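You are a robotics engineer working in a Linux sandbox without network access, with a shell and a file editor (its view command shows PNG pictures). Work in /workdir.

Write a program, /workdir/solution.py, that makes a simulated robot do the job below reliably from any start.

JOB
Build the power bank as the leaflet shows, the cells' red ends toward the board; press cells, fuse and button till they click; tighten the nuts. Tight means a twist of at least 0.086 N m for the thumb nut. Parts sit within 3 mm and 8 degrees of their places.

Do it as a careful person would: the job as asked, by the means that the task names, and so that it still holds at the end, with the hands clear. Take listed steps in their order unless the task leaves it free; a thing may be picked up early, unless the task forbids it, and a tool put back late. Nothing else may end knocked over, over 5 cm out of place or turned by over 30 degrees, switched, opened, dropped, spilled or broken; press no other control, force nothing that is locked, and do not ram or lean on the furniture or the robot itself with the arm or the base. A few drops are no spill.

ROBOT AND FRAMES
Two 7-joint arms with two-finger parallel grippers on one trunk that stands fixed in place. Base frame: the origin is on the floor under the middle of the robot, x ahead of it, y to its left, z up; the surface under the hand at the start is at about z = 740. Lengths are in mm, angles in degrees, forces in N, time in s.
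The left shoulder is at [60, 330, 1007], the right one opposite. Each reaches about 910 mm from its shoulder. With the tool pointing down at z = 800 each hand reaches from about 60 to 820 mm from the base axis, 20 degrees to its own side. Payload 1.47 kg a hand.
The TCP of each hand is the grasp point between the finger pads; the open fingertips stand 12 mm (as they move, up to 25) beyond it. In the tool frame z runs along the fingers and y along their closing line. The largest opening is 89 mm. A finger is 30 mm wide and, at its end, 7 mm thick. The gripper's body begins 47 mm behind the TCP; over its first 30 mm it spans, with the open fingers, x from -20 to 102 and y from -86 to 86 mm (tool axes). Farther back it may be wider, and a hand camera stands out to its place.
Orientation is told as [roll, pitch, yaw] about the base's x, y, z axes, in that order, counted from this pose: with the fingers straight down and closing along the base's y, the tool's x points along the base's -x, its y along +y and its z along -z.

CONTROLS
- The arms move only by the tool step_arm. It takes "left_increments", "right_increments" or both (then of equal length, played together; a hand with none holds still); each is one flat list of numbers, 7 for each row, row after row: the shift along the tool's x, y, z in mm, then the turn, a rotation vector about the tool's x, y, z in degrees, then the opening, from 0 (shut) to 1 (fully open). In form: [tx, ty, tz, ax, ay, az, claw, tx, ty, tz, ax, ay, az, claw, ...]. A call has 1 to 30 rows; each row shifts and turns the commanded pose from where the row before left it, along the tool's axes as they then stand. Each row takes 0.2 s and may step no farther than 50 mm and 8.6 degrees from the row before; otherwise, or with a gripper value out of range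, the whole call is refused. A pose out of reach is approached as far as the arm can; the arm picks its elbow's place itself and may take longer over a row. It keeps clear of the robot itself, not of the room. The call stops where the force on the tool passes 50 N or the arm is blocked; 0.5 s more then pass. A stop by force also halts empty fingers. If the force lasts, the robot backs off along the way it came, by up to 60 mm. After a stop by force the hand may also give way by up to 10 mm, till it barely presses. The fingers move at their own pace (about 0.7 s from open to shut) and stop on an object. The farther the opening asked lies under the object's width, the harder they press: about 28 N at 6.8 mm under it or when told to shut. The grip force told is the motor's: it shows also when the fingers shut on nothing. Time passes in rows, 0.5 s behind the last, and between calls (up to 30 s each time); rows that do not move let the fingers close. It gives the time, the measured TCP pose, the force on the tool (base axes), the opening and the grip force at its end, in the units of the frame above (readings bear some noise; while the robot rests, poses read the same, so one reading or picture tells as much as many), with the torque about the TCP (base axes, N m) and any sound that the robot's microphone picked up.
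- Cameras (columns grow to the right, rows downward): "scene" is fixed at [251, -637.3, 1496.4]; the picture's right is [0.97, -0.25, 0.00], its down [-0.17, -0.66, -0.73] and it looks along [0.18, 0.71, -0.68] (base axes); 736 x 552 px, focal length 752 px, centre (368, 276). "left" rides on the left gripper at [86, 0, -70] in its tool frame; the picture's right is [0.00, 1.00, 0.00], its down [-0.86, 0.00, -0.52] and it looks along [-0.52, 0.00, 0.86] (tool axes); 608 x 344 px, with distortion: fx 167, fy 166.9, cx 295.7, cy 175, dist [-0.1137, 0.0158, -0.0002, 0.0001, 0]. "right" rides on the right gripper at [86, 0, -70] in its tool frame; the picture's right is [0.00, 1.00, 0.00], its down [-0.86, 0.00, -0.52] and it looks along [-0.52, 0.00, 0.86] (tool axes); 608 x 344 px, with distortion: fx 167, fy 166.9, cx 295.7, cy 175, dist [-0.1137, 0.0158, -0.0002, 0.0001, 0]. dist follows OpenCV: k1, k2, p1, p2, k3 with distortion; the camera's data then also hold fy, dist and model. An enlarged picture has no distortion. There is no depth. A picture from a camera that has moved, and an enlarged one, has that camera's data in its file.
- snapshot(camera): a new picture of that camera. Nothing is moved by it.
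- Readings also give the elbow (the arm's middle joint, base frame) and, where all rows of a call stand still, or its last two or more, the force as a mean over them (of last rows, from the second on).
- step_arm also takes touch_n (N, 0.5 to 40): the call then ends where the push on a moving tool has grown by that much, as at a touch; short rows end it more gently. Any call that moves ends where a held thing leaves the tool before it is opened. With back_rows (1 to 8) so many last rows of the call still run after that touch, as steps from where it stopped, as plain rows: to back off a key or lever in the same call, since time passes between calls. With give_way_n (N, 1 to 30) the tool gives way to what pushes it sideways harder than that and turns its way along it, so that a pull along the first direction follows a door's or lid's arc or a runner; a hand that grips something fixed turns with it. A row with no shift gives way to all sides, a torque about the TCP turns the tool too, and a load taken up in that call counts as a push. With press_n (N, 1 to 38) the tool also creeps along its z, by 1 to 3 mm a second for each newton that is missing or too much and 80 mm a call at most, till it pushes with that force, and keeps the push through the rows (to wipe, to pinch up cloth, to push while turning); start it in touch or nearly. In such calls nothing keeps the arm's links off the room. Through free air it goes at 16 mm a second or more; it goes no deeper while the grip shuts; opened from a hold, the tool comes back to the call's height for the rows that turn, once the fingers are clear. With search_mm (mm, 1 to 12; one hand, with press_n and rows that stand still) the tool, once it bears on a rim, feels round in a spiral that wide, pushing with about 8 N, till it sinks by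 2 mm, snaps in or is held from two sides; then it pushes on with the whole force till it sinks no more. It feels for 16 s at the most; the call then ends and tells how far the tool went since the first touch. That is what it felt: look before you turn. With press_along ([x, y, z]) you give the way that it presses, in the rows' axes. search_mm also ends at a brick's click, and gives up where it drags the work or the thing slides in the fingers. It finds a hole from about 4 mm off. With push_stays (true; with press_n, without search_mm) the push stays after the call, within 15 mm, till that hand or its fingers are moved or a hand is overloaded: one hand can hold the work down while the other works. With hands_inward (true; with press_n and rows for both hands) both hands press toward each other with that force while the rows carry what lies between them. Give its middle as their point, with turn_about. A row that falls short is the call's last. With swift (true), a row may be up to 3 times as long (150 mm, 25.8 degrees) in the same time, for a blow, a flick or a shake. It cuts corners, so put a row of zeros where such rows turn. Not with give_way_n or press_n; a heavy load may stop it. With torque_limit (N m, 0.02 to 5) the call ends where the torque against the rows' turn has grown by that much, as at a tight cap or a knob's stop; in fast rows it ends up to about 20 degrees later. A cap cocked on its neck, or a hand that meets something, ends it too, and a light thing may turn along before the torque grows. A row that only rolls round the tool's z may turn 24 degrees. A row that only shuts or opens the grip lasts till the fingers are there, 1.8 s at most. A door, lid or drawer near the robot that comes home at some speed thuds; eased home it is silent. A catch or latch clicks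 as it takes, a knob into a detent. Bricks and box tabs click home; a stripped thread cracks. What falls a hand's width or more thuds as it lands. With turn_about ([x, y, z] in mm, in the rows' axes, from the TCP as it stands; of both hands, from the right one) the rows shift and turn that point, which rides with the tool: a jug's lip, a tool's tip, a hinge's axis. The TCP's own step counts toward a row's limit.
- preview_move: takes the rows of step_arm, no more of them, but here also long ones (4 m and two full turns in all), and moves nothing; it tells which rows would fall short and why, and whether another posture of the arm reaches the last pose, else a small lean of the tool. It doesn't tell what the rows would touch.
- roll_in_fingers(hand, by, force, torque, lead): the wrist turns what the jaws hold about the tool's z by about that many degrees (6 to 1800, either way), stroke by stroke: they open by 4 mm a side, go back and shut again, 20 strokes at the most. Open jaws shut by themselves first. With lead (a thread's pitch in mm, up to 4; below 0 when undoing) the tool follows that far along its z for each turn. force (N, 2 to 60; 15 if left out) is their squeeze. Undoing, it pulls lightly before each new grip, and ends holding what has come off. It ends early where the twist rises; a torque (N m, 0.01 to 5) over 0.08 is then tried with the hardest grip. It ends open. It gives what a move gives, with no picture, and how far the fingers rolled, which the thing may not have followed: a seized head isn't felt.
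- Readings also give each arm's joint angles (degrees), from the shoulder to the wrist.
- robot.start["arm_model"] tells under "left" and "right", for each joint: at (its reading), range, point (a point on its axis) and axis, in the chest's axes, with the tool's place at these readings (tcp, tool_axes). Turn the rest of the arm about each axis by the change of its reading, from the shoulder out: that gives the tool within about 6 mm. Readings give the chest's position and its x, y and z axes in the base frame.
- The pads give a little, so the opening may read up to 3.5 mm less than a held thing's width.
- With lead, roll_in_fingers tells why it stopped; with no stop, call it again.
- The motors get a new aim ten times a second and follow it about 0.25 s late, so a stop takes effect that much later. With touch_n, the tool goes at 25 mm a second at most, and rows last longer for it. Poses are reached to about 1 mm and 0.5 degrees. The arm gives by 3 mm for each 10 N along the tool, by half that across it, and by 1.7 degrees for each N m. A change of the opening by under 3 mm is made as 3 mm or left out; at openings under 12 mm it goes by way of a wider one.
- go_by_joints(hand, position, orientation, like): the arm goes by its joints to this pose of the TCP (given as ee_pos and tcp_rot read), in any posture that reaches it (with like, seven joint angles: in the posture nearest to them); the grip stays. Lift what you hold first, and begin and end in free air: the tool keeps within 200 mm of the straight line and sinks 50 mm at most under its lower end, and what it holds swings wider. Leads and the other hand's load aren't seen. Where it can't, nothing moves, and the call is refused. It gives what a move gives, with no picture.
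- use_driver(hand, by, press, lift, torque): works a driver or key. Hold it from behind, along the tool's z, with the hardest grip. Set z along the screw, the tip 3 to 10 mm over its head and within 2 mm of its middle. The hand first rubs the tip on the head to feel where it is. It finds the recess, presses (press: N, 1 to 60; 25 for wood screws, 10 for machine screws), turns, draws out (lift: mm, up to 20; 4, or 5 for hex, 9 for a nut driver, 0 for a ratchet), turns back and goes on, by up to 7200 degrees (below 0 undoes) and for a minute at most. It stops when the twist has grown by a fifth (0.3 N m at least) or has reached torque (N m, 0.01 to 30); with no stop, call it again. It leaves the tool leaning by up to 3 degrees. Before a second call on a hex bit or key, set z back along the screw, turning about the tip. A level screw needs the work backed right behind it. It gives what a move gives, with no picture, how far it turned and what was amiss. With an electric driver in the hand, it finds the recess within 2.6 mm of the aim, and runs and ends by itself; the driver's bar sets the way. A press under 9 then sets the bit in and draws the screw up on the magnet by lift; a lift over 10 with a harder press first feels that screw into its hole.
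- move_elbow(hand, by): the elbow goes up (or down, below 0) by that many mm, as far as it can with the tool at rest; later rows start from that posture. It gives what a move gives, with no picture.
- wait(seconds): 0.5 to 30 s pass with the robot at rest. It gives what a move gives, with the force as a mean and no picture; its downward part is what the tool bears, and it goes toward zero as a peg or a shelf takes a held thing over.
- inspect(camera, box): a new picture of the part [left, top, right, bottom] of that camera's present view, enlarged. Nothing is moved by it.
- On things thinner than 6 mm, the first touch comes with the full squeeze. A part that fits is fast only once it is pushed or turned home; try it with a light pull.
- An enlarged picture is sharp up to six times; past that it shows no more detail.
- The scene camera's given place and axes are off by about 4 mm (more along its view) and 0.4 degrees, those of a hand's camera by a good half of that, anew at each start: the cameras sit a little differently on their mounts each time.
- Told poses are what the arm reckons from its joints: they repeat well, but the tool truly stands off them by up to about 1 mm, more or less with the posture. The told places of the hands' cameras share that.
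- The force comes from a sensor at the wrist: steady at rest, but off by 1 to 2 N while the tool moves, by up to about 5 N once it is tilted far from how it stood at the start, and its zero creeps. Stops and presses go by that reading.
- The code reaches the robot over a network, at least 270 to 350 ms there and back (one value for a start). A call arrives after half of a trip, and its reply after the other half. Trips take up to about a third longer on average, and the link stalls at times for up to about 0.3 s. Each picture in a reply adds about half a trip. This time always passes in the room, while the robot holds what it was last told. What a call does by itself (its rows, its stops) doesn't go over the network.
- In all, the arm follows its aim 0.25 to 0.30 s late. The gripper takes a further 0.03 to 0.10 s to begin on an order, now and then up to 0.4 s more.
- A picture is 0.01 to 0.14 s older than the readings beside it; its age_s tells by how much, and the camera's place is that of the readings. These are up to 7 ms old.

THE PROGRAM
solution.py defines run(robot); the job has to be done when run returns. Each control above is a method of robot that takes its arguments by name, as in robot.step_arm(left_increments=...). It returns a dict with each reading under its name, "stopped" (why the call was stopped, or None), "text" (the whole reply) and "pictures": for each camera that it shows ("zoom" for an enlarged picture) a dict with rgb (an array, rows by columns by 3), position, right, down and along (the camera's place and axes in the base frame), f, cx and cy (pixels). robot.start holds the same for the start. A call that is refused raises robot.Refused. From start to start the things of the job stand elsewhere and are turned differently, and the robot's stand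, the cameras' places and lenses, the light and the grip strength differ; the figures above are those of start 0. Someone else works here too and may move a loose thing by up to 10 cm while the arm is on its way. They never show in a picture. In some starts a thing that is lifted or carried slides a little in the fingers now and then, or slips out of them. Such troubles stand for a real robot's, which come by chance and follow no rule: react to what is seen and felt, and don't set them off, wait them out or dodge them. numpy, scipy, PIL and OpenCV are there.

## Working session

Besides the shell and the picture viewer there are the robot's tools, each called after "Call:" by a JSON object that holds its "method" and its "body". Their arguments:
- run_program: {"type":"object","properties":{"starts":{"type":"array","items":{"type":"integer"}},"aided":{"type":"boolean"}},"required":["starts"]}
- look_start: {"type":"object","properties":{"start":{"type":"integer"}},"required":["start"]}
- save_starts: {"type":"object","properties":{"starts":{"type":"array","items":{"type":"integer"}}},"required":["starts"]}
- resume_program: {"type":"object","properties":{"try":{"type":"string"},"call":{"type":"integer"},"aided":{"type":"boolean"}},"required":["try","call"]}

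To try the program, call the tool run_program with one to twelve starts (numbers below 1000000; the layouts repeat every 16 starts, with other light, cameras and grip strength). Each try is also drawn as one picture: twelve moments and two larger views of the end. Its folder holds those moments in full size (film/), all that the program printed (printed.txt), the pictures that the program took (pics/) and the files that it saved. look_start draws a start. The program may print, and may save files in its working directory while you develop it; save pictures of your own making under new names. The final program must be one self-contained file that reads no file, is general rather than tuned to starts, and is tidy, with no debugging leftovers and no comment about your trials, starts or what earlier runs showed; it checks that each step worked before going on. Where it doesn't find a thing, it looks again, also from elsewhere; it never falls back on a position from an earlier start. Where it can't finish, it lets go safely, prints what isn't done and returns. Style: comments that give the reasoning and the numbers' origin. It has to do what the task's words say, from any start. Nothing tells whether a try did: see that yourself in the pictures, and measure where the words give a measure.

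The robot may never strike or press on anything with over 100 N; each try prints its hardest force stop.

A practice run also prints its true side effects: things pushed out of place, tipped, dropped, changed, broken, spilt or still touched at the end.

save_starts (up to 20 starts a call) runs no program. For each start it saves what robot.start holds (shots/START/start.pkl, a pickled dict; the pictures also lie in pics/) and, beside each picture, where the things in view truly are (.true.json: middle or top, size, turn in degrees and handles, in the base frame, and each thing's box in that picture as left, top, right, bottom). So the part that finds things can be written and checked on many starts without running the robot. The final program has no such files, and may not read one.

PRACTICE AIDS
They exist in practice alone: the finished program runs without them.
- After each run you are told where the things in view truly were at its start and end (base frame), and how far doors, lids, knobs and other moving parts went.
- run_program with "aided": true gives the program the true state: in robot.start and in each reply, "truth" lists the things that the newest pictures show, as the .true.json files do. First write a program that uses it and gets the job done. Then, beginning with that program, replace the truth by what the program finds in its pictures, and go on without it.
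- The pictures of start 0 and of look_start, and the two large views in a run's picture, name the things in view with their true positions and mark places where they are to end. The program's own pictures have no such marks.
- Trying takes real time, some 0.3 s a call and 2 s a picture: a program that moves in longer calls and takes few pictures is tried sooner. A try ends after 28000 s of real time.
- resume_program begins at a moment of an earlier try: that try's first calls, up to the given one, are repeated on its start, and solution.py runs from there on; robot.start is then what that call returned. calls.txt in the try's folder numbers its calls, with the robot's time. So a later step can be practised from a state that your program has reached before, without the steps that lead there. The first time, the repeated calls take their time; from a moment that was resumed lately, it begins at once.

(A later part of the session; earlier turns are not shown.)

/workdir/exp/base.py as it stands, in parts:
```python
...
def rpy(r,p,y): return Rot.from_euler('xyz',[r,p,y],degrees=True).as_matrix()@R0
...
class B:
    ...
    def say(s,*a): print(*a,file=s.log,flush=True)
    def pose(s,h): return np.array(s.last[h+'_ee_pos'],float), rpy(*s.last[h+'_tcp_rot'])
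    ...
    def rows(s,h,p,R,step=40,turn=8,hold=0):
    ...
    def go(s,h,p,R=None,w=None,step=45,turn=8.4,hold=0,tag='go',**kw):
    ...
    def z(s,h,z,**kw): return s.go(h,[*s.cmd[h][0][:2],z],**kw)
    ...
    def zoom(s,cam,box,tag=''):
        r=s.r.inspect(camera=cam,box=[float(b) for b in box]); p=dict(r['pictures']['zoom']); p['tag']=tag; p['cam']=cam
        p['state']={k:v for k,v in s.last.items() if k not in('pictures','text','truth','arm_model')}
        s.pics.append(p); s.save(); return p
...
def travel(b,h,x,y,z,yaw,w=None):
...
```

Call:
{"method": "run_program", "body": {"starts": [2,3,4,5,7,8,9,10,11,13,14,16], "aided": true}}

```text
start 2: the program ran to its end; ended at 180 s after 124 calls; force stops 0; side effects: none; picture: runs/011_start2/film.png
truly, at the start (base frame, mm): contact plate middle [378.0, 85.0, 755.0], turned -90.0 degrees; contact plate middle [378.0, 45.0, 755.0], turned -90.0 degrees; contact plate middle [378.0, 5.0, 755.0], turned -90.0 degrees; cell clamp middle [538.0, -150.0, 744.0], turned -114.0 degrees; cell clamp middle [368.0, -191.0, 744.0], turned 167.0 degrees; circuit board middle [397.0, -118.0, 750.0], turned -30.0 degrees; clear cover middle [623.0, 5.0, 756.0], turned -90.0 degrees; blue cell middle [417.0, 144.0, 749.0], turned 33.0 degrees; blue cell middle [338.0, 211.0, 749.0], turned 18.0 degrees; blue cell middle [309.0, 95.0, 749.0], turned -108.0 degrees; blue cell middle [559.0, 205.0, 754.0], turned -90.0 degrees; orange fuse middle [325.0, -124.0, 743.0], turned 0.0 degrees; red button cap middle [608.0, -229.0, 746.0], turned -78.0 degrees; thumb nut middle [326.0, -221.0, 745.0], turned -25.0 degrees; thumb nut middle [515.0, -213.0, 745.0], turned -137.0 degrees; thumb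 nut middle [465.0, -243.0, 745.0], turned 91.0 degrees
truly, at the end (base frame, mm): contact plate middle [378.0, 86.0, 755.0], turned -90.0 degrees; contact plate middle [378.0, 46.0, 755.0], turned -90.0 degrees; contact plate middle [378.0, 5.0, 755.0], turned -90.0 degrees; cell clamp middle [538.0, -150.0, 744.0], turned -114.0 degrees; cell clamp middle [368.0, -191.0, 744.0], turned 167.0 degrees; circuit board middle [397.0, -118.0, 750.0], turned -30.0 degrees; clear cover middle [623.0, 5.0, 756.0], turned -90.0 degrees; blue cell middle [418.0, 142.0, 749.0], turned 33.0 degrees; blue cell middle [339.0, 206.0, 749.0], turned 18.0 degrees; blue cell middle [314.0, 94.0, 749.0], turned -108.0 degrees; blue cell middle [559.0, 205.0, 754.0], turned -90.0 degrees; orange fuse middle [325.0, -124.0, 743.0], turned 0.0 degrees; red button cap middle [608.0, -229.0, 746.0], turned -78.0 degrees; thumb nut middle [326.0, -221.0, 745.0], turned -22.0 degrees; thumb nut middle [515.0, -213.0, 745.0], turned -138.0 degrees; thumb nut middle [465.0, -243.0, 745.0], turned 91.0 degrees
thumb  [-0. -0.  0.] 1.0 0 14.8
thumb  [ 0.  0. -0.] 0.0 0 15.8
thumb  [ 0.  1. -0.] 0.0 0 15.8
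contac [-0.  0.  0.] 0.0 0 2.9
contac [ 0.  0. -0.] 0.0 0 2.9
blue c [-0. -0.  0.] 0.0 0 18.4
blue c [-0.  0.  0.] 0.0 1 18.4
blue c [ 0. -0. -0.] 0.0 1 18.4

start 3: the program ran to its end; ended at 142 s after 99 calls; force stops 0; side effects: none; picture: runs/011_start3/film.png
truly, at the start (base frame, mm): contact plate middle [278.0, 35.0, 755.0], turned -90.0 degrees; contact plate middle [278.0, -5.0, 755.0], turned -90.0 degrees; contact plate middle [278.0, -45.0, 755.0], turned -90.0 degrees; cell clamp middle [224.0, 167.0, 744.0], turned -142.0 degrees; cell clamp middle [591.0, -187.0, 744.0], turned 66.0 degrees; circuit board middle [336.0, -274.0, 750.0], turned -107.0 degrees; clear cover middle [523.0, -45.0, 756.0], turned -90.0 degrees; blue cell middle [242.0, 84.0, 749.0], turned 176.0 degrees; blue cell middle [258.0, 154.0, 749.0], turned -110.0 degrees; blue cell middle [545.0, 131.0, 749.0], turned -69.0 degrees; blue cell middle [597.0, -97.0, 749.0], turned 39.0 degrees; orange fuse middle [329.0, -58.0, 743.0], turned -177.0 degrees; red button cap middle [329.0, -173.0, 746.0], turned -107.0 degrees; thumb nut middle [481.0, -47.0, 745.0], turned -143.0 degrees; thumb nut middle [290.0, -197.0, 745.0], turned 12.0 degrees; thumb nut middle [217.0, 14.0, 745.0], turned -157.0 degrees
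truly, at the end (base frame, mm): contact plate middle [278.0, 35.0, 755.0], turned -90.0 degrees; contact plate middle [277.0, -6.0, 755.0], turned -90.0 degrees; contact plate middle [278.0, -45.0, 755.0], turned -90.0 degrees; cell clamp middle [224.0, 167.0, 744.0], turned -142.0 degrees; cell clamp middle [591.0, -187.0, 744.0], turned 66.0 degrees; circuit board middle [336.0, -274.0, 750.0], turned -107.0 degrees; clear cover middle [523.0, -45.0, 756.0], turned -90.0 degrees; blue cell middle [242.0, 86.0, 749.0], turned 176.0 degrees; blue cell middle [258.0, 154.0, 749.0], turned -110.0 degrees; blue cell middle [542.0, 130.0, 749.0], turned -69.0 degrees; blue cell middle [597.0, -97.0, 749.0], turned 39.0 degrees; orange fuse middle [329.0, -58.0, 743.0], turned -177.0 degrees; red button cap middle [329.0, -173.0, 746.0], turned -107.0 degrees; thumb nut middle [481.0, -47.0, 745.0], turned -143.0 degrees; thumb nut middle [290.0, -199.0, 745.0], turned 17.0 degrees; thumb nut middle [217.0, 14.0, 745.0], turned -158.0 degrees
contac [ 0. -1.  0.] 0.0 0 2.9
thumb  [ 0. -1.  1.] 1.0 1 15.7
contac [-0. -1. -0.] 0.0 1 2.9
blue c [ 0. -1.  0.] 0.0 1 17.9
blue c [-0.  0.  0.] 0.0 0 18.2
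thumb  [ 0. -0.  1.] 0.0 0 14.7

start 4: the program ran to its end; ended at 144 s after 99 calls; force stops 0; side effects: none; picture: runs/011_start4/film.png
truly, at the start (base frame, mm): contact plate middle [278.0, 35.0, 755.0], turned -90.0 degrees; contact plate middle [278.0, -5.0, 755.0], turned -90.0 degrees; contact plate middle [278.0, -45.0, 755.0], turned -90.0 degrees; cell clamp middle [423.0, -218.0, 744.0], turned 65.0 degrees; cell clamp middle [262.0, -150.0, 744.0], turned -5.0 degrees; circuit board middle [612.0, -194.0, 750.0], turned 39.0 degrees; clear cover middle [523.0, -45.0, 756.0], turned -90.0 degrees; blue cell middle [251.0, 93.0, 749.0], turned 178.0 degrees; blue cell middle [247.0, -236.0, 749.0], turned 27.0 degrees; blue cell middle [413.0, 155.0, 754.0], turned -90.0 degrees; blue cell middle [526.0, 130.0, 749.0], turned -51.0 degrees; orange fuse middle [387.0, -269.0, 743.0], turned 38.0 degrees; red button cap middle [463.0, -77.0, 746.0], turned -58.0 degrees; thumb nut middle [315.0, -225.0, 745.0], turned 150.0 degrees; thumb nut middle [539.0, -169.0, 745.0], turned 121.0 degrees; thumb nut middle [615.0, -131.0, 745.0], turned -92.0 degrees
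truly, at the end (base frame, mm): contact plate middle [278.0, 35.0, 755.0], turned -90.0 degrees; contact plate middle [278.0, -6.0, 755.0], turned -90.0 degrees; contact plate middle [278.0, -45.0, 755.0], turned -90.0 degrees; cell clamp middle [423.0, -218.0, 744.0], turned 65.0 degrees; cell clamp middle [262.0, -150.0, 744.0], turned -5.0 degrees; circuit board middle [612.0, -194.0, 750.0], turned 39.0 degrees; clear cover middle [524.0, -45.0, 756.0], turned -91.0 degrees; blue cell middle [250.0, 90.0, 749.0], turned 178.0 degrees; blue cell middle [245.0, -235.0, 749.0], turned 27.0 degrees; blue cell middle [413.0, 155.0, 754.0], turned -90.0 degrees; blue cell middle [524.0, 128.0, 749.0], turned -51.0 degrees; orange fuse middle [387.0, -269.0, 743.0], turned 38.0 degrees; red button cap middle [463.0, -77.0, 746.0], turned -58.0 degrees; thumb nut middle [315.0, -226.0, 745.0], turned 157.0 degrees; thumb nut middle [539.0, -169.0, 745.0], turned 121.0 degrees; thumb nut middle [615.0, -131.0, 745.0], turned -92.0 degrees
contac [ 1. -1.  0.] 0.0 0 2.8
blue c [ 0. -1. -0.] 0.0 0 18.1
thumb  [ 0. -1.  2.] 8.0 0 14.8
contac [-0. -0. -2.] 0.0 1 2.8
blue c [-0. -0. -0.] 0.0 1 18.3
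blue c [-0. -0.  1.] 0.0 0 18.1

start 5: the program ran to its end; ended at 150 s after 109 calls; force stops 0; side effects: none; picture: runs/011_start5/film.png
truly, at the start (base frame, mm): contact plate middle [278.0, 135.0, 755.0], turned -90.0 degrees; contact plate middle [278.0, 95.0, 755.0], turned -90.0 degrees; contact plate middle [278.0, 55.0, 755.0], turned -90.0 degrees; cell clamp middle [588.0, 70.0, 744.0], turned 172.0 degrees; cell clamp middle [622.0, -13.0, 744.0], turned 92.0 degrees; circuit board middle [334.0, -156.0, 750.0], turned 110.0 degrees; clear cover middle [523.0, 55.0, 756.0], turned -90.0 degrees; blue cell middle [571.0, 230.0, 749.0], turned -60.0 degrees; blue cell middle [365.0, 255.0, 754.0], turned -90.0 degrees; blue cell middle [413.0, 255.0, 754.0], turned -90.0 degrees; blue cell middle [242.0, 238.0, 749.0], turned -84.0 degrees; orange fuse middle [540.0, -174.0, 743.0], turned 12.0 degrees; red button cap middle [295.0, -29.0, 746.0], turned -42.0 degrees; thumb nut middle [318.0, -80.0, 745.0], turned -86.0 degrees; thumb nut middle [472.0, -1.0, 745.0], turned 137.0 degrees; thumb nut middle [338.0, 121.0, 745.0], turned 88.0 degrees
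truly, at the end (base frame, mm): contact plate middle [278.0, 135.0, 755.0], turned -90.0 degrees; contact plate middle [278.0, 95.0, 755.0], turned -90.0 degrees; contact plate middle [278.0, 55.0, 755.0], turned -90.0 degrees; cell clamp middle [588.0, 70.0, 744.0], turned 172.0 degrees; cell clamp middle [622.0, -13.0, 744.0], turned 92.0 degrees; circuit board middle [334.0, -156.0, 750.0], turned 110.0 degrees; clear cover middle [523.0, 55.0, 756.0], turned -90.0 degrees; blue cell middle [573.0, 232.0, 749.0], turned -60.0 degrees; blue cell middle [365.0, 255.0, 754.0], turned -90.0 degrees; blue cell middle [413.0, 255.0, 754.0], turned -90.0 degrees; blue cell middle [239.0, 237.0, 749.0], turned -84.0 degrees; orange fuse middle [540.0, -174.0, 743.0], turned 12.0 degrees; red button cap middle [295.0, -29.0, 746.0], turned -42.0 degrees; thumb nut middle [318.0, -80.0, 745.0], turned -85.0 degrees; thumb nut middle [472.0, -1.0, 745.0], turned 137.0 degrees; thumb nut middle [338.0, 121.0, 745.0], turned 88.0 degrees
thumb  [-0.  0.  1.] 1.0 0 15.8
thumb  [ 1. -0.  1.] 0.0 0 15.8
contac [ 0.  0. -0.] 0.0 0 2.6
contac [0. 0. 0.] 0.0 1 2.6
blue c [1. 1. 0.] 0.0 1 18.5
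blue c [ 0. -0.  1.] 0.0 0 18.5
thumb  [0. 0. 0.] 0.0 0 15.8

start 7: the program ran to its end; ended at 156 s after 108 calls; force stops 0; side effects: none; picture: runs/011_start7/film.png
truly, at the start (base frame, mm): contact plate middle [428.0, 85.0, 755.0], turned -90.0 degrees; contact plate middle [428.0, 45.0, 755.0], turned -90.0 degrees; contact plate middle [428.0, 5.0, 755.0], turned -90.0 degrees; cell clamp middle [391.0, 218.0, 744.0], turned 28.0 degrees; cell clamp middle [499.0, -91.0, 744.0], turned -163.0 degrees; circuit board middle [468.0, -217.0, 750.0], turned -65.0 degrees; clear cover middle [673.0, 5.0, 756.0], turned -90.0 degrees; blue cell middle [394.0, 145.0, 749.0], turned -58.0 degrees; blue cell middle [710.0, 165.0, 749.0], turned 127.0 degrees; blue cell middle [482.0, 103.0, 749.0], turned -97.0 degrees; blue cell middle [615.0, -48.0, 749.0], turned 101.0 degrees; orange fuse middle [411.0, -209.0, 743.0], turned -6.0 degrees; red button cap middle [364.0, 57.0, 746.0], turned 10.0 degrees; thumb nut middle [529.0, -236.0, 745.0], turned 119.0 degrees; thumb nut middle [397.0, -66.0, 745.0], turned -114.0 degrees; thumb nut middle [390.0, -132.0, 745.0], turned -65.0 degrees
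truly, at the end (base frame, mm): contact plate middle [429.0, 85.0, 755.0], turned -90.0 degrees; contact plate middle [428.0, 44.0, 755.0], turned -90.0 degrees; contact plate middle [428.0, 5.0, 755.0], turned -90.0 degrees; cell clamp middle [391.0, 218.0, 744.0], turned 28.0 degrees; cell clamp middle [499.0, -91.0, 744.0], turned -163.0 degrees; circuit board middle [468.0, -217.0, 750.0], turned -65.0 degrees; clear cover middle [673.0, 5.0, 756.0], turned -90.0 degrees; blue cell middle [392.0, 144.0, 749.0], turned -58.0 degrees; blue cell middle [708.0, 164.0, 749.0], turned 127.0 degrees; blue cell middle [482.0, 103.0, 749.0], turned -97.0 degrees; blue cell middle [615.0, -48.0, 749.0], turned 101.0 degrees; orange fuse middle [411.0, -209.0, 743.0], turned -6.0 degrees; red button cap middle [364.0, 57.0, 746.0], turned 10.0 degrees; thumb nut middle [529.0, -237.0, 745.0], turned 113.0 degrees; thumb nut middle [445.0, -42.0, 745.0], turned -114.0 degrees; thumb nut middle [391.0, -131.0, 745.0], turned -67.0 degrees
thumb  [ 0. -2.  0.] -5.0 1 14.9
moved thumb nut [397.0, -66.0, 745.0] [445.0, -42.0, 745.0]
thumb  [-0. -2.  1.] -2.0 1 14.9
contac [ 0. -0. -1.] 0.0 1 3.1
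contac [ 0. -0.  0.] 0.0 1 3.1
blue c [-1. -1.  1.] 0.0 0 18.3
blue c [-0.  0. -0.] 0.0 1 18.0

start 8: the program ran to its end; ended at 172 s after 114 calls; force stops 0; side effects: none; picture: runs/011_start8/film.png
truly, at the start (base frame, mm): contact plate middle [328.0, 35.0, 755.0], turned -90.0 degrees; contact plate middle [328.0, -5.0, 755.0], turned -90.0 degrees; contact plate middle [328.0, -45.0, 755.0], turned -90.0 degrees; cell clamp middle [640.0, -138.0, 744.0], turned 7.0 degrees; cell clamp middle [275.0, -171.0, 744.0], turned 14.0 degrees; circuit board middle [364.0, -216.0, 750.0], turned 132.0 degrees; clear cover middle [573.0, -45.0, 756.0], turned -90.0 degrees; blue cell middle [290.0, 112.0, 749.0], turned 103.0 degrees; blue cell middle [311.0, -90.0, 749.0], turned 151.0 degrees; blue cell middle [608.0, 154.0, 749.0], turned -173.0 degrees; blue cell middle [638.0, 108.0, 749.0], turned 174.0 degrees; orange fuse middle [659.0, -25.0, 743.0], turned 105.0 degrees; red button cap middle [351.0, -150.0, 746.0], turned -21.0 degrees; thumb nut middle [470.0, -215.0, 745.0], turned -114.0 degrees; thumb nut middle [294.0, -241.0, 745.0], turned -77.0 degrees; thumb nut middle [387.0, 22.0, 745.0], turned 96.0 degrees
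truly, at the end (base frame, mm): contact plate middle [328.0, 37.0, 755.0], turned -90.0 degrees; contact plate middle [328.0, -4.0, 755.0], turned -90.0 degrees; contact plate middle [328.0, -45.0, 755.0], turned -90.0 degrees; cell clamp middle [640.0, -138.0, 744.0], turned 7.0 degrees; cell clamp middle [275.0, -171.0, 744.0], turned 14.0 degrees; circuit board middle [364.0, -216.0, 750.0], turned 132.0 degrees; clear cover middle [573.0, -45.0, 756.0], turned -90.0 degrees; blue cell middle [289.0, 112.0, 749.0], turned 103.0 degrees; blue cell middle [311.0, -90.0, 749.0], turned 151.0 degrees; blue cell middle [608.0, 152.0, 749.0], turned -173.0 degrees; blue cell middle [638.0, 108.0, 749.0], turned 174.0 degrees; orange fuse middle [659.0, -25.0, 743.0], turned 105.0 degrees; red button cap middle [351.0, -150.0, 746.0], turned -21.0 degrees; thumb nut middle [469.0, -213.0, 745.0], turned -112.0 degrees; thumb nut middle [294.0, -239.0, 745.0], turned -68.0 degrees; thumb nut middle [388.0, 21.0, 745.0], turned 98.0 degrees
contac [0. 1. 0.] 0.0 1 2.9
thumb  [-0.  1.  0.] 2.0 1 14.9
thumb  [1. 1. 0.] 9.0 1 14.9
contac [-0. -1.  1.] 0.0 0 2.9
blue c [-1. -0.  0.] 0.0 1 18.5
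blue c [ 1. -2. -0.] 0.0 2 18.5
thumb  [ 1. -1.  1.] 0.0 1 16.1

start 9: the program ran to its end; ended at 166 s after 124 calls; force stops 0; side effects: none; picture: runs/011_start9/film.png
truly, at the start (base frame, mm): contact plate middle [328.0, 135.0, 755.0], turned -90.0 degrees; contact plate middle [328.0, 95.0, 755.0], turned -90.0 degrees; contact plate middle [328.0, 55.0, 755.0], turned -90.0 degrees; cell clamp middle [655.0, 15.0, 744.0], turned -23.0 degrees; cell clamp middle [379.0, 10.0, 744.0], turned 36.0 degrees; circuit board middle [311.0, -118.0, 750.0], turned 119.0 degrees; clear cover middle [573.0, 55.0, 756.0], turned -90.0 degrees; blue cell middle [340.0, -48.0, 749.0], turned 180.0 degrees; blue cell middle [313.0, 253.0, 749.0], turned -91.0 degrees; blue cell middle [630.0, 140.0, 749.0], turned -82.0 degrees; blue cell middle [615.0, 232.0, 749.0], turned -24.0 degrees; orange fuse middle [548.0, -90.0, 743.0], turned -21.0 degrees; red button cap middle [400.0, -181.0, 746.0], turned -40.0 degrees; thumb nut middle [378.0, 101.0, 745.0], turned -30.0 degrees; thumb nut middle [263.0, 80.0, 745.0], turned -120.0 degrees; thumb nut middle [374.0, 177.0, 745.0], turned 74.0 degrees
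truly, at the end (base frame, mm): contact plate middle [328.0, 135.0, 755.0], turned -90.0 degrees; contact plate middle [329.0, 95.0, 755.0], turned -90.0 degrees; contact plate middle [328.0, 55.0, 755.0], turned -90.0 degrees; cell clamp middle [655.0, 15.0, 744.0], turned -23.0 degrees; cell clamp middle [379.0, 10.0, 744.0], turned 36.0 degrees; circuit board middle [311.0, -118.0, 750.0], turned 119.0 degrees; clear cover middle [573.0, 55.0, 756.0], turned -90.0 degrees; blue cell middle [340.0, -46.0, 749.0], turned 180.0 degrees; blue cell middle [316.0, 254.0, 749.0], turned -91.0 degrees; blue cell middle [630.0, 140.0, 749.0], turned -82.0 degrees; blue cell middle [617.0, 234.0, 749.0], turned -24.0 degrees; orange fuse middle [548.0, -90.0, 743.0], turned -21.0 degrees; red button cap middle [400.0, -181.0, 746.0], turned -40.0 degrees; thumb nut middle [378.0, 101.0, 745.0], turned -22.0 degrees; thumb nut middle [263.0, 80.0, 745.0], turned -112.0 degrees; thumb nut middle [448.0, 52.0, 757.0], turned 88.0 degrees
blue c [-0. -1.  1.] 0.0 0 18.3
contac [-0.  0.  0.] 0.0 1 2.8
contac [0. 0. 1.] 0.0 0 2.8
blue c [ 1. -0.  0.] 0.0 1 18.0
blue c [ 0. -0. -0.] 0.0 0 18.3
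thumb  [0. 0. 1.] 8.0 0 14.9
thumb  [-0.  0.  1.] 6.0 0 14.9
thumb  [  4.  -6. -41.] -8.0 0 0.0

start 10: the program ran to its end; ended at 125 s after 87 calls; force stops 0; side effects: none; picture: runs/011_start10/film.png
truly, at the start (base frame, mm): contact plate middle [378.0, 85.0, 755.0], turned -90.0 degrees; contact plate middle [378.0, 45.0, 755.0], turned -90.0 degrees; contact plate middle [378.0, 5.0, 755.0], turned -90.0 degrees; cell clamp middle [610.0, -180.0, 744.0], turned 91.0 degrees; cell clamp middle [439.0, 131.0, 744.0], turned 9.0 degrees; circuit board middle [484.0, -192.0, 750.0], turned -79.0 degrees; clear cover middle [623.0, 5.0, 756.0], turned -90.0 degrees; blue cell middle [330.0, -44.0, 749.0], turned -34.0 degrees; blue cell middle [698.0, -22.0, 749.0], turned -101.0 degrees; blue cell middle [343.0, 198.0, 749.0], turned -119.0 degrees; blue cell middle [595.0, 240.0, 752.0], turned -173.0 degrees; orange fuse middle [705.0, -182.0, 743.0], turned -66.0 degrees; red button cap middle [549.0, -162.0, 746.0], turned 143.0 degrees; thumb nut middle [306.0, 73.0, 745.0], turned -45.0 degrees; thumb nut middle [357.0, -126.0, 745.0], turned 171.0 degrees; thumb nut middle [590.0, -146.0, 745.0], turned 36.0 degrees
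truly, at the end (base frame, mm): contact plate middle [378.0, 86.0, 755.0], turned -90.0 degrees; contact plate middle [378.0, 46.0, 755.0], turned -90.0 degrees; contact plate middle [378.0, 5.0, 755.0], turned -90.0 degrees; cell clamp middle [610.0, -180.0, 744.0], turned 91.0 degrees; cell clamp middle [439.0, 131.0, 744.0], turned 9.0 degrees; circuit board middle [484.0, -192.0, 750.0], turned -79.0 degrees; clear cover middle [623.0, 5.0, 756.0], turned -90.0 degrees; blue cell middle [412.0, -51.0, 749.0], turned -28.0 degrees; blue cell middle [698.0, -22.0, 749.0], turned -101.0 degrees; blue cell middle [344.0, 198.0, 749.0], turned -119.0 degrees; blue cell middle [595.0, 240.0, 752.0], turned -173.0 degrees; orange fuse middle [705.0, -182.0, 743.0], turned -66.0 degrees; red button cap middle [549.0, -162.0, 746.0], turned 143.0 degrees; thumb nut middle [306.0, 74.0, 745.0], turned -68.0 degrees; thumb nut middle [356.0, -125.0, 745.0], turned 167.0 degrees; thumb nut middle [590.0, -146.0, 745.0], turned 36.0 degrees
moved blue cell [330.0, -44.0, 749.0] [412.0, -51.0, 749.0]
thumb  [0. 1. 1.] -1.0 2 15.6
moved thumb nut [590.0, -146.0, 745.0] [566.0, 27.0, 745.0]
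contac [-0.  1. -0.] 0.0 2 3.3
contac [ 0.  0. -0.] 0.0 1 2.7
blue c [-1.  1. -1.] 0.0 1 18.0
thumb  [1. 1. 0.] -23.0 1 14.7

start 11: the program ran to its end; ended at 138 s after 99 calls; force stops 0; side effects: none; picture: runs/011_start11/film.png
truly, at the start (base frame, mm): contact plate middle [328.0, 185.0, 755.0], turned -90.0 degrees; contact plate middle [328.0, 145.0, 755.0], turned -90.0 degrees; contact plate middle [328.0, 105.0, 755.0], turned -90.0 degrees; cell clamp middle [382.0, -5.0, 744.0], turned 17.0 degrees; cell clamp middle [271.0, 249.0, 744.0], turned 18.0 degrees; circuit board middle [560.0, -64.0, 750.0], turned 97.0 degrees; clear cover middle [573.0, 105.0, 756.0], turned -90.0 degrees; blue cell middle [413.0, 276.0, 754.0], turned -95.0 degrees; blue cell middle [312.0, 262.0, 749.0], turned 50.0 degrees; blue cell middle [582.0, 330.0, 749.0], turned 175.0 degrees; blue cell middle [609.0, 285.0, 749.0], turned 1.0 degrees; orange fuse middle [298.0, 53.0, 743.0], turned 81.0 degrees; red button cap middle [442.0, -78.0, 746.0], turned -69.0 degrees; thumb nut middle [356.0, 60.0, 745.0], turned 104.0 degrees; thumb nut middle [589.0, -131.0, 745.0], turned 155.0 degrees; thumb nut middle [533.0, 134.0, 745.0], turned 172.0 degrees
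truly, at the end (base frame, mm): contact plate middle [328.0, 184.0, 755.0], turned -90.0 degrees; contact plate middle [328.0, 144.0, 755.0], turned -90.0 degrees; contact plate middle [328.0, 105.0, 755.0], turned -90.0 degrees; cell clamp middle [382.0, -5.0, 744.0], turned 17.0 degrees; cell clamp middle [271.0, 249.0, 744.0], turned 18.0 degrees; circuit board middle [560.0, -64.0, 750.0], turned 97.0 degrees; clear cover middle [573.0, 105.0, 756.0], turned -90.0 degrees; blue cell middle [413.0, 276.0, 754.0], turned -95.0 degrees; blue cell middle [312.0, 262.0, 749.0], turned 50.0 degrees; blue cell middle [581.0, 325.0, 749.0], turned 175.0 degrees; blue cell middle [609.0, 283.0, 749.0], turned 1.0 degrees; orange fuse middle [298.0, 53.0, 743.0], turned 81.0 degrees; red button cap middle [442.0, -78.0, 746.0], turned -69.0 degrees; thumb nut middle [356.0, 60.0, 745.0], turned 113.0 degrees; thumb nut middle [588.0, -131.0, 745.0], turned 158.0 degrees; thumb nut middle [533.0, 134.0, 745.0], turned 172.0 degrees
thumb  [ 0. -0.  1.] 4.0 0 15.0
contac [ 1. -2. -2.] 0.0 0 2.7
contac [ 0. -0.  0.] 0.0 1 2.7
blue c [-0. -1.  1.] 0.0 4 18.4
blue c [ 1. -1.  1.] 0.0 4 18.4
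thumb  [-0. -1.  1.] 9.0 0 15.0

start 13: the program ran to its end; ended at 169 s after 113 calls; force stops 0; side effects: none; picture: runs/011_start13/film.png
truly, at the start (base frame, mm): contact plate middle [428.0, 35.0, 755.0], turned -90.0 degrees; contact plate middle [428.0, -5.0, 755.0], turned -90.0 degrees; contact plate middle [428.0, -45.0, 755.0], turned -90.0 degrees; cell clamp middle [620.0, 83.0, 744.0], turned 158.0 degrees; cell clamp middle [487.0, -41.0, 744.0], turned -167.0 degrees; circuit board middle [572.0, -241.0, 750.0], turned -96.0 degrees; clear cover middle [673.0, -45.0, 756.0], turned -90.0 degrees; blue cell middle [374.0, 122.0, 749.0], turned 66.0 degrees; blue cell middle [368.0, 14.0, 749.0], turned 98.0 degrees; blue cell middle [671.0, 154.0, 749.0], turned -117.0 degrees; blue cell middle [755.0, 4.0, 749.0], turned -107.0 degrees; orange fuse middle [609.0, -24.0, 745.0], turned 45.0 degrees; red button cap middle [744.0, -88.0, 746.0], turned -104.0 degrees; thumb nut middle [693.0, -296.0, 745.0], turned 168.0 degrees; thumb nut middle [632.0, -199.0, 745.0], turned -155.0 degrees; thumb nut middle [434.0, -122.0, 745.0], turned 43.0 degrees
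truly, at the end (base frame, mm): contact plate middle [427.0, 35.0, 755.0], turned -90.0 degrees; contact plate middle [427.0, -5.0, 755.0], turned -90.0 degrees; contact plate middle [428.0, -45.0, 755.0], turned -90.0 degrees; cell clamp middle [620.0, 83.0, 744.0], turned 158.0 degrees; cell clamp middle [487.0, -41.0, 744.0], turned -167.0 degrees; circuit board middle [572.0, -241.0, 750.0], turned -96.0 degrees; clear cover middle [673.0, -45.0, 756.0], turned -90.0 degrees; blue cell middle [376.0, 121.0, 749.0], turned 66.0 degrees; blue cell middle [368.0, 14.0, 749.0], turned 98.0 degrees; blue cell middle [701.0, 110.0, 749.0], turned 144.0 degrees; blue cell middle [755.0, 4.0, 749.0], turned -107.0 degrees; orange fuse middle [609.0, -24.0, 745.0], turned 45.0 degrees; red button cap middle [744.0, -88.0, 746.0], turned -104.0 degrees; thumb nut middle [694.0, -297.0, 745.0], turned 166.0 degrees; thumb nut middle [631.0, -199.0, 745.0], turned -157.0 degrees; thumb nut middle [435.0, -123.0, 745.0], turned 42.0 degrees
contac [-0. -1. -0.] 0.0 1 2.6
thumb  [ 0. -0.  1.] -2.0 1 15.5
thumb  [-1. -1.  1.] -2.0 1 14.9
thumb  [ 1. -1.  0.] 0.0 0 15.8
contac [ 0. -0. -0.] 0.0 0 2.6
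blue c [ 0. -0.  0.] 0.0 0 18.5
blue c [-0. -0.  0.] 0.0 1 18.5
moved blue cell [671.0, 154.0, 749.0] [701.0, 110.0, 749.0]

start 14: the program ran to its end; ended at 156 s after 114 calls; force stops 0; side effects: none; picture: runs/011_start14/film.png
truly, at the start (base frame, mm): contact plate middle [328.0, 135.0, 755.0], turned -90.0 degrees; contact plate middle [328.0, 95.0, 755.0], turned -90.0 degrees; contact plate middle [328.0, 55.0, 755.0], turned -90.0 degrees; cell clamp middle [659.0, -76.0, 744.0], turned 73.0 degrees; cell clamp middle [334.0, -158.0, 744.0], turned 172.0 degrees; circuit board middle [594.0, -170.0, 750.0], turned 49.0 degrees; clear cover middle [573.0, 55.0, 756.0], turned -90.0 degrees; blue cell middle [448.0, 198.0, 749.0], turned 180.0 degrees; blue cell middle [288.0, 298.0, 749.0], turned -179.0 degrees; blue cell middle [558.0, 222.0, 749.0], turned -54.0 degrees; blue cell middle [655.0, 19.0, 749.0], turned 102.0 degrees; orange fuse middle [439.0, -158.0, 743.0], turned -11.0 degrees; red button cap middle [257.0, -137.0, 746.0], turned -103.0 degrees; thumb nut middle [338.0, -1.0, 745.0], turned -64.0 degrees; thumb nut middle [352.0, -53.0, 745.0], turned 127.0 degrees; thumb nut middle [284.0, -72.0, 745.0], turned 170.0 degrees
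truly, at the end (base frame, mm): contact plate middle [328.0, 135.0, 755.0], turned -90.0 degrees; contact plate middle [328.0, 96.0, 755.0], turned -90.0 degrees; contact plate middle [328.0, 55.0, 755.0], turned -90.0 degrees; cell clamp middle [659.0, -76.0, 744.0], turned 73.0 degrees; cell clamp middle [334.0, -158.0, 744.0], turned 172.0 degrees; circuit board middle [594.0, -170.0, 750.0], turned 49.0 degrees; clear cover middle [573.0, 55.0, 756.0], turned -90.0 degrees; blue cell middle [448.0, 198.0, 749.0], turned 180.0 degrees; blue cell middle [288.0, 297.0, 749.0], turned -179.0 degrees; blue cell middle [561.0, 224.0, 749.0], turned -54.0 degrees; blue cell middle [655.0, 19.0, 749.0], turned 102.0 degrees; orange fuse middle [439.0, -158.0, 743.0], turned -11.0 degrees; red button cap middle [257.0, -137.0, 746.0], turned -103.0 degrees; thumb nut middle [339.0, -1.0, 745.0], turned -68.0 degrees; thumb nut middle [352.0, -53.0, 745.0], turned 124.0 degrees; thumb nut middle [284.0, -71.0, 745.0], turned 165.0 degrees
thumb  [2. 0. 0.] -4.0 0 14.8
thumb  [ 0. -0.  1.] -1.0 1 15.5
thumb  [0. 1. 1.] -2.0 1 15.5
contac [ 0. -0. -0.] 0.0 1 3.0
contac [0. 0. 0.] 0.0 1 3.0
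blue c [-0.  0.  1.] 0.0 0 18.5
blue c [1. 0. 0.] 0.0 0 18.1

start 16: the program ran to its end; ended at 159 s after 109 calls; force stops 0; side effects: none; picture: runs/011_start16/film.png
truly, at the start (base frame, mm): contact plate middle [278.0, 135.0, 755.0], turned -90.0 degrees; contact plate middle [278.0, 95.0, 755.0], turned -90.0 degrees; contact plate middle [278.0, 55.0, 755.0], turned -90.0 degrees; cell clamp middle [468.0, 178.0, 744.0], turned 154.0 degrees; cell clamp middle [498.0, -167.0, 744.0], turned 146.0 degrees; circuit board middle [386.0, -135.0, 750.0], turned -142.0 degrees; clear cover middle [523.0, 55.0, 756.0], turned -90.0 degrees; blue cell middle [610.0, 182.0, 749.0], turned -16.0 degrees; blue cell middle [385.0, 272.0, 754.0], turned 108.0 degrees; blue cell middle [224.0, 212.0, 749.0], turned 52.0 degrees; blue cell middle [308.0, 184.0, 749.0], turned -11.0 degrees; orange fuse middle [493.0, -107.0, 743.0], turned -41.0 degrees; red button cap middle [345.0, 64.0, 747.0], turned 132.0 degrees; thumb nut middle [320.0, -108.0, 745.0], turned 75.0 degrees; thumb nut middle [264.0, -138.0, 745.0], turned -120.0 degrees; thumb nut middle [262.0, -61.0, 745.0], turned -178.0 degrees
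truly, at the end (base frame, mm): contact plate middle [278.0, 136.0, 755.0], turned -90.0 degrees; contact plate middle [278.0, 96.0, 755.0], turned -90.0 degrees; contact plate middle [278.0, 55.0, 755.0], turned -90.0 degrees; cell clamp middle [468.0, 178.0, 744.0], turned 154.0 degrees; cell clamp middle [498.0, -167.0, 744.0], turned 146.0 degrees; circuit board middle [386.0, -135.0, 750.0], turned -142.0 degrees; clear cover middle [523.0, 55.0, 756.0], turned -90.0 degrees; blue cell middle [610.0, 182.0, 749.0], turned -16.0 degrees; blue cell middle [385.0, 272.0, 754.0], turned 108.0 degrees; blue cell middle [224.0, 212.0, 749.0], turned 52.0 degrees; blue cell middle [309.0, 186.0, 749.0], turned -11.0 degrees; orange fuse middle [493.0, -107.0, 743.0], turned -41.0 degrees; red button cap middle [345.0, 64.0, 747.0], turned 132.0 degrees; thumb nut middle [320.0, -109.0, 745.0], turned 68.0 degrees; thumb nut middle [263.0, -139.0, 745.0], turned -112.0 degrees; thumb nut middle [261.0, -61.0, 745.0], turned -178.0 degrees
thumb  [ 1. -1.  1.] -2.0 1 15.4
thumb  [ 0. -2.  1.] 2.0 0 15.4
thumb  [-0. -0.  0.] 0.0 0 16.0
contac [ 0.  1. -0.] 0.0 1 2.9
contac [1. 0. 0.] 0.0 0 2.9
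blue c [  1.   1. -37.] 0.0 0 0.0
blue c [ 0. -1.  0.] 0.0 1 17.9
```

```bash
cd /workdir; for s in 9 16; do grep -n -B7 -A1 -E "@@.* -(3|4)[0-9]\." runs/011_start$s/log.txt | cut -c1-330; done; grep -h "@@" runs/011_start*/log.txt | awk '{print}' | grep -E "\-[12]\.[0-9]\]|\-[12]\. \]" ; grep -A3 -B3 MOVED runs/011_start10/log.txt | cut -c1-400
```

```text
74-   joints [39.2, -1.8, -3.5, 144.0, -0.2, 37.6, 35.9] [96.0, 305.0, 1301.0]
75-t114.0 go [378.5, 101.3, 796.6] [0.2, 0.0, -180.0] F [0.6, -0.2, 0.1] w 26.4 0.1 
76-t116.7 go [378.8, 101.5, 771.1] [0.2, 0.0, -180.0] F [0.3, -0.2, 0.4] w 26.4 0.2 
77-t117.9 grip [378.7, 101.6, 771.2] [0.2, 0.0, -180.0] F [0.3, 0.0, 0.4] w 14.9 27.8 
78-t119.2 go [377.9, 102.3, 831.1] [0.1, 0.0, 180.0] F [0.2, -0.1, -0.3] w 14.9 27.3 
79-t121.2 go [458.1, 55.4, 831.2] [0.1, 0.0, -180.0] F [-0.1, 0.3, 0.0] w 14.9 27.6 
80-t122.8 go [378.3, 101.5, 830.9] [0.1, 0.0, 180.0] F [0.2, -0.2, -0.3] w 14.9 28.2 
81:@@ thumb nut [0.4 0.1 1.3] -30.0 -22.0 0
82-t124.7 go [378.0, 101.8, 787.8] [0.1, 0.0, -180.0] F [0.4, -0.2, 0.3] w 14.9 27.7 
--
100-   joints [35.8, -9.4, -10.1, 152.3, -2.5, 37.0, 27.8] [68.0, 335.9, 1304.9]
101-t151.6 go [373.5, 177.4, 796.2] [0.1, 0.0, 180.0] F [0.2, -0.3, 0.3] w 26.0 0.0 
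102-t155.0 go [374.0, 176.9, 770.4] [0.1, 0.0, -180.0] F [0.7, -0.2, 0.3] w 26.0 0.0 
103-t156.3 grip [374.8, 177.5, 770.2] [0.2, 0.0, -180.0] F [0.3, 0.0, 0.4] w 14.9 27.5 
104-t157.5 go [373.7, 178.1, 831.6] [0.1, 0.0, -180.0] F [0.2, 0.1, -0.2] w 14.9 27.7 
105-t159.6 go [457.3, 55.2, 831.7] [0.1, 0.0, 180.0] F [0.5, -0.2, 0.1] w 10.5 1.9 
106-t160.4 go [454.1, 60.7, 831.3] [0.1, 0.0, -180.0] F [-0.1, 0.2, 0.1] w 0.0 21.6 stopped in row 1 (left hand): the held thing left the tool; the commanded pose is now the measured one
107:@@ thumb nut [  3.7  -6.2 -41.1] 74.0 66.0 0
108-t162.5 go [456.0, 59.4, 794.5] [0.5, 0.4, 180.0] F [-3.0, 3.2, 17.1] w 0.0 22.0 
74-   joints [28.6, -49.1, 10.2, 179.0, 10.0, 50.0, 80.9] [-109.1, 411.9, 1237.8]
75-t121.8 go [224.3, 213.1, 794.9] [-0.3, 0.2, -128.0] F [-0.2, 0.3, -0.4] w 30.1 0.1 
76-t123.7 go [224.7, 212.9, 792.3] [-0.1, 0.2, -128.0] F [-0.1, 0.1, 0.1] w 30.1 0.2 left hand out of reach, approached as far as the arm can: row 2 (row 2: the arm would meet the robot's body; short by 4.0 mm and 0.0 degrees)
77-t125.2 grip [224.8, 212.8, 792.3] [-0.2, 0.2, -128.0] F [-0.3, 0.3, 0.0] w 0.0 19.7 
78-t126.3 go [224.1, 213.1, 829.6] [0.0, 0.2, -128.0] F [-0.5, 0.0, -0.5] w 0.0 19.2 
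79-t129.3 go [407.4, 54.7, 830.4] [-0.3, 0.2, -128.1] F [-0.5, 0.3, 0.3] w 0.0 19.7 
80-t131.6 go [224.0, 211.8, 829.7] [-0.1, 0.1, -128.0] F [0.0, 0.1, -0.1] w 0.0 19.1 
81:@@ blue cell [  0.8   1.  -37.4] 52.0 52.0 0
82-t133.9 go [223.6, 211.8, 807.3] [-0.3, 0.2, -128.1] F [-0.4, -0.1, 0.1] w 0.0 19.6 
@@ contact plate [ 0.6 -1.5 -2.2] -90.0 -90.0 0
@@ contact plate [-0.1 -0.5 -2.4] -90.0 -90.0 1
t12.1 travel [331.1, -43.7, 830.7] [0.0, -0.1, 146.1] F [-0.3, -0.1, 0.0] w 29.7 0.0 
   joints [34.5, -1.0, 12.0, 143.3, 0.6, 37.7, 80.0] [91.9, -294.9, 1300.8]
t14.2 go [330.2, -42.8, 795.1] [0.0, -0.1, 146.1] F [-0.4, -0.1, -0.1] w 29.7 0.0 
@@ MOVED {'name': 'blue cell', 'centre': [330.0, -44.0, 749.0], 'size': [65.0, 18.0, 18.0], 'yaw': -34.0, 'tilt': 0, 'foot_top_z': [740.0, 758.0]} {'name': 'blue cell', 'centre': [412.0, -51.0, 749.0], 'size': [65.0, 18.0, 18.0], 'yaw': -28.0, 'tilt': 24, 'foot_top_z': [737.0, 761.0]}
t15.8 go [330.1, -43.3, 840.1] [-0.2, -0.1, 146.1] F [-0.2, 0.0, 0.1] w 29.7 0.1 
t17.4 travel [356.9, -125.9, 829.7] [-0.2, -0.1, -179.8] F [-0.1, -0.7, -0.4] w 25.5 0.0 
   joints [29.0, -6.9, 5.5, 150.0, 1.5, 36.9, 33.1] [72.0, -316.9, 1304.0]
--
t37.2 travel [590.5, -145.5, 830.1] [-0.3, 0.0, -179.9] F [-0.2, -0.1, -0.4] w 26.1 0.1 
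   joints [20.5, 26.5, -1.5, 105.0, 1.2, 48.4, 18.2] [226.9, -269.1, 1246.2]
t38.5 go [590.0, -144.5, 795.5] [-0.2, 0.0, -179.9] F [-0.1, 0.1, 0.2] w 26.1 0.0 
@@ MOVED {'name': 'thumb nut', 'centre': [590.0, -146.0, 745.0], 'size': [16.0, 16.0, 11.0], 'yaw': 36.0, 'tilt': 0, 'foot_top_z': [740.0, 751.0]} {'name': 'thumb nut', 'centre': [566.0, 27.0, 745.0], 'size': [16.0, 16.0, 11.0], 'yaw': -35.0, 'tilt': 0, 'foot_top_z': [740.0, 751.0]}
t40.0 go [590.3, -145.3, 839.3] [-0.3, 0.1, -179.9] F [-0.1, -0.1, -0.6] w 26.1 0.0 
t41.3 go [590.0, -145.5, 900.7] [-0.3, 0.1, -179.9] F [-0.2, 0.1, -0.6] w 26.1 0.1 
t44.7 travel [329.8, -419.9, 998.5] [-0.2, 0.5, -120.0] F [0.3, -0.2, -0.1] w 26.1 0.0 grep: warning: stray \ before -
```

```bash
cd /workdir && cat > exp/e9.py <<'E'
def run(robot):
    b=B(robot); rng=np.random.default_rng(0)
    b.say(robot.start['arm_model']['right'])
    for box in ([250,100,350,200],[280,60,330,220],[200,100,400,150],[280,150,310,170]):
        p=b.zoom('right',box); b.say(box,p['rgb'].shape,p['f'],p['cx'],p['cy'],[k for k in p])
    travel(b,'left',330,420,1000,120)
    h='right'
    r=robot.preview_move(right_increments=b.rows(h,np.array([224,-236,765.]),rpy(0,0,0),2000,200)); b.say({k:v for k,v in r.items() if not k.startswith(('left_','right_','chest'))})
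    r=robot.preview_move(right_increments=b.rows(h,np.array([424,-236,765.]),rpy(0,0,-90),2000,200)); b.say({k:v for k,v in r.items() if not k.startswith(('left_','right_','chest'))})
    def err(tag):
        p,R=b.pose(h); b.say('##',tag,(p-b.cmd[h][0]).round(2),Rot.from_matrix(R@b.cmd[h][1].T).as_rotvec(degrees=True).round(2))
    for k in range(6):
        x,y=rng.uniform(380,560),rng.uniform(-100,100)
        travel(b,h,x,y,880,rng.choice([-90,180,90])); err('travel')
        b.z(h,860); err('down20')
        b.go(h,b.cmd[h][0],hold=2); err('hold')
        b.z(h,857,step=3); err('down3')
        b.z(h,855,step=2,hold=1); err('down2 hold')
        b.go(h,b.cmd[h][0]+[.4,0,0]); err('x.4')
        b.go(h,b.cmd[h][0]+[0,.4,-1.2]); err('y.4 z1.2')
        b.z(h,848,step=1); err('down step1')
        b.z(h,842,step=1,touch_n=2); err('down touch step1')
        b.z(h,836,step=3,touch_n=2); err('down touch step3')
        b.z(h,880)
E
cat exp/base.py exp/e9.py > solution.py
```

```text
(no output)
```

Call:
{"method": "run_program", "body": {"starts": [0]}}

```text
start 0: the program ran to its end; ended at 99 s after 73 calls; force stops 0; side effects: none; picture: runs/012_start0/film.png
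truly, at the start (base frame, mm): contact plate middle [278.0, 135.0, 755.0], turned -90.0 degrees; contact plate middle [278.0, 95.0, 755.0], turned -90.0 degrees; contact plate middle [278.0, 55.0, 755.0], turned -90.0 degrees; cell clamp middle [468.0, 178.0, 744.0], turned 154.0 degrees; cell clamp middle [498.0, -167.0, 744.0], turned 146.0 degrees; circuit board middle [386.0, -135.0, 750.0], turned -142.0 degrees; clear cover middle [523.0, 55.0, 756.0], turned -90.0 degrees; blue cell middle [610.0, 182.0, 749.0], turned -16.0 degrees; blue cell middle [385.0, 272.0, 754.0], turned 108.0 degrees; blue cell middle [224.0, 212.0, 749.0], turned 52.0 degrees; blue cell middle [308.0, 184.0, 749.0], turned -11.0 degrees; orange fuse middle [493.0, -107.0, 743.0], turned -41.0 degrees; red button cap middle [345.0, 64.0, 747.0], turned 132.0 degrees; thumb nut middle [320.0, -108.0, 745.0], turned 75.0 degrees; thumb nut middle [264.0, -138.0, 745.0], turned -120.0 degrees; thumb nut middle [262.0, -61.0, 745.0], turned -178.0 degrees
truly, at the end (base frame, mm): contact plate middle [278.0, 135.0, 755.0], turned -90.0 degrees; contact plate middle [278.0, 95.0, 755.0], turned -90.0 degrees; contact plate middle [278.0, 55.0, 755.0], turned -90.0 degrees; cell clamp middle [468.0, 178.0, 744.0], turned 154.0 degrees; cell clamp middle [498.0, -167.0, 744.0], turned 146.0 degrees; circuit board middle [386.0, -135.0, 750.0], turned -142.0 degrees; clear cover middle [523.0, 55.0, 756.0], turned -90.0 degrees; blue cell middle [610.0, 182.0, 749.0], turned -16.0 degrees; blue cell middle [385.0, 272.0, 754.0], turned 108.0 degrees; blue cell middle [224.0, 212.0, 749.0], turned 52.0 degrees; blue cell middle [308.0, 184.0, 749.0], turned -11.0 degrees; orange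 fuse middle [493.0, -107.0, 743.0], turned -41.0 degrees; red button cap middle [345.0, 64.0, 747.0], turned 132.0 degrees; thumb nut middle [320.0, -108.0, 745.0], turned 75.0 degrees; thumb nut middle [264.0, -138.0, 745.0], turned -120.0 degrees; thumb nut middle [262.0, -61.0, 745.0], turned -178.0 degrees
```

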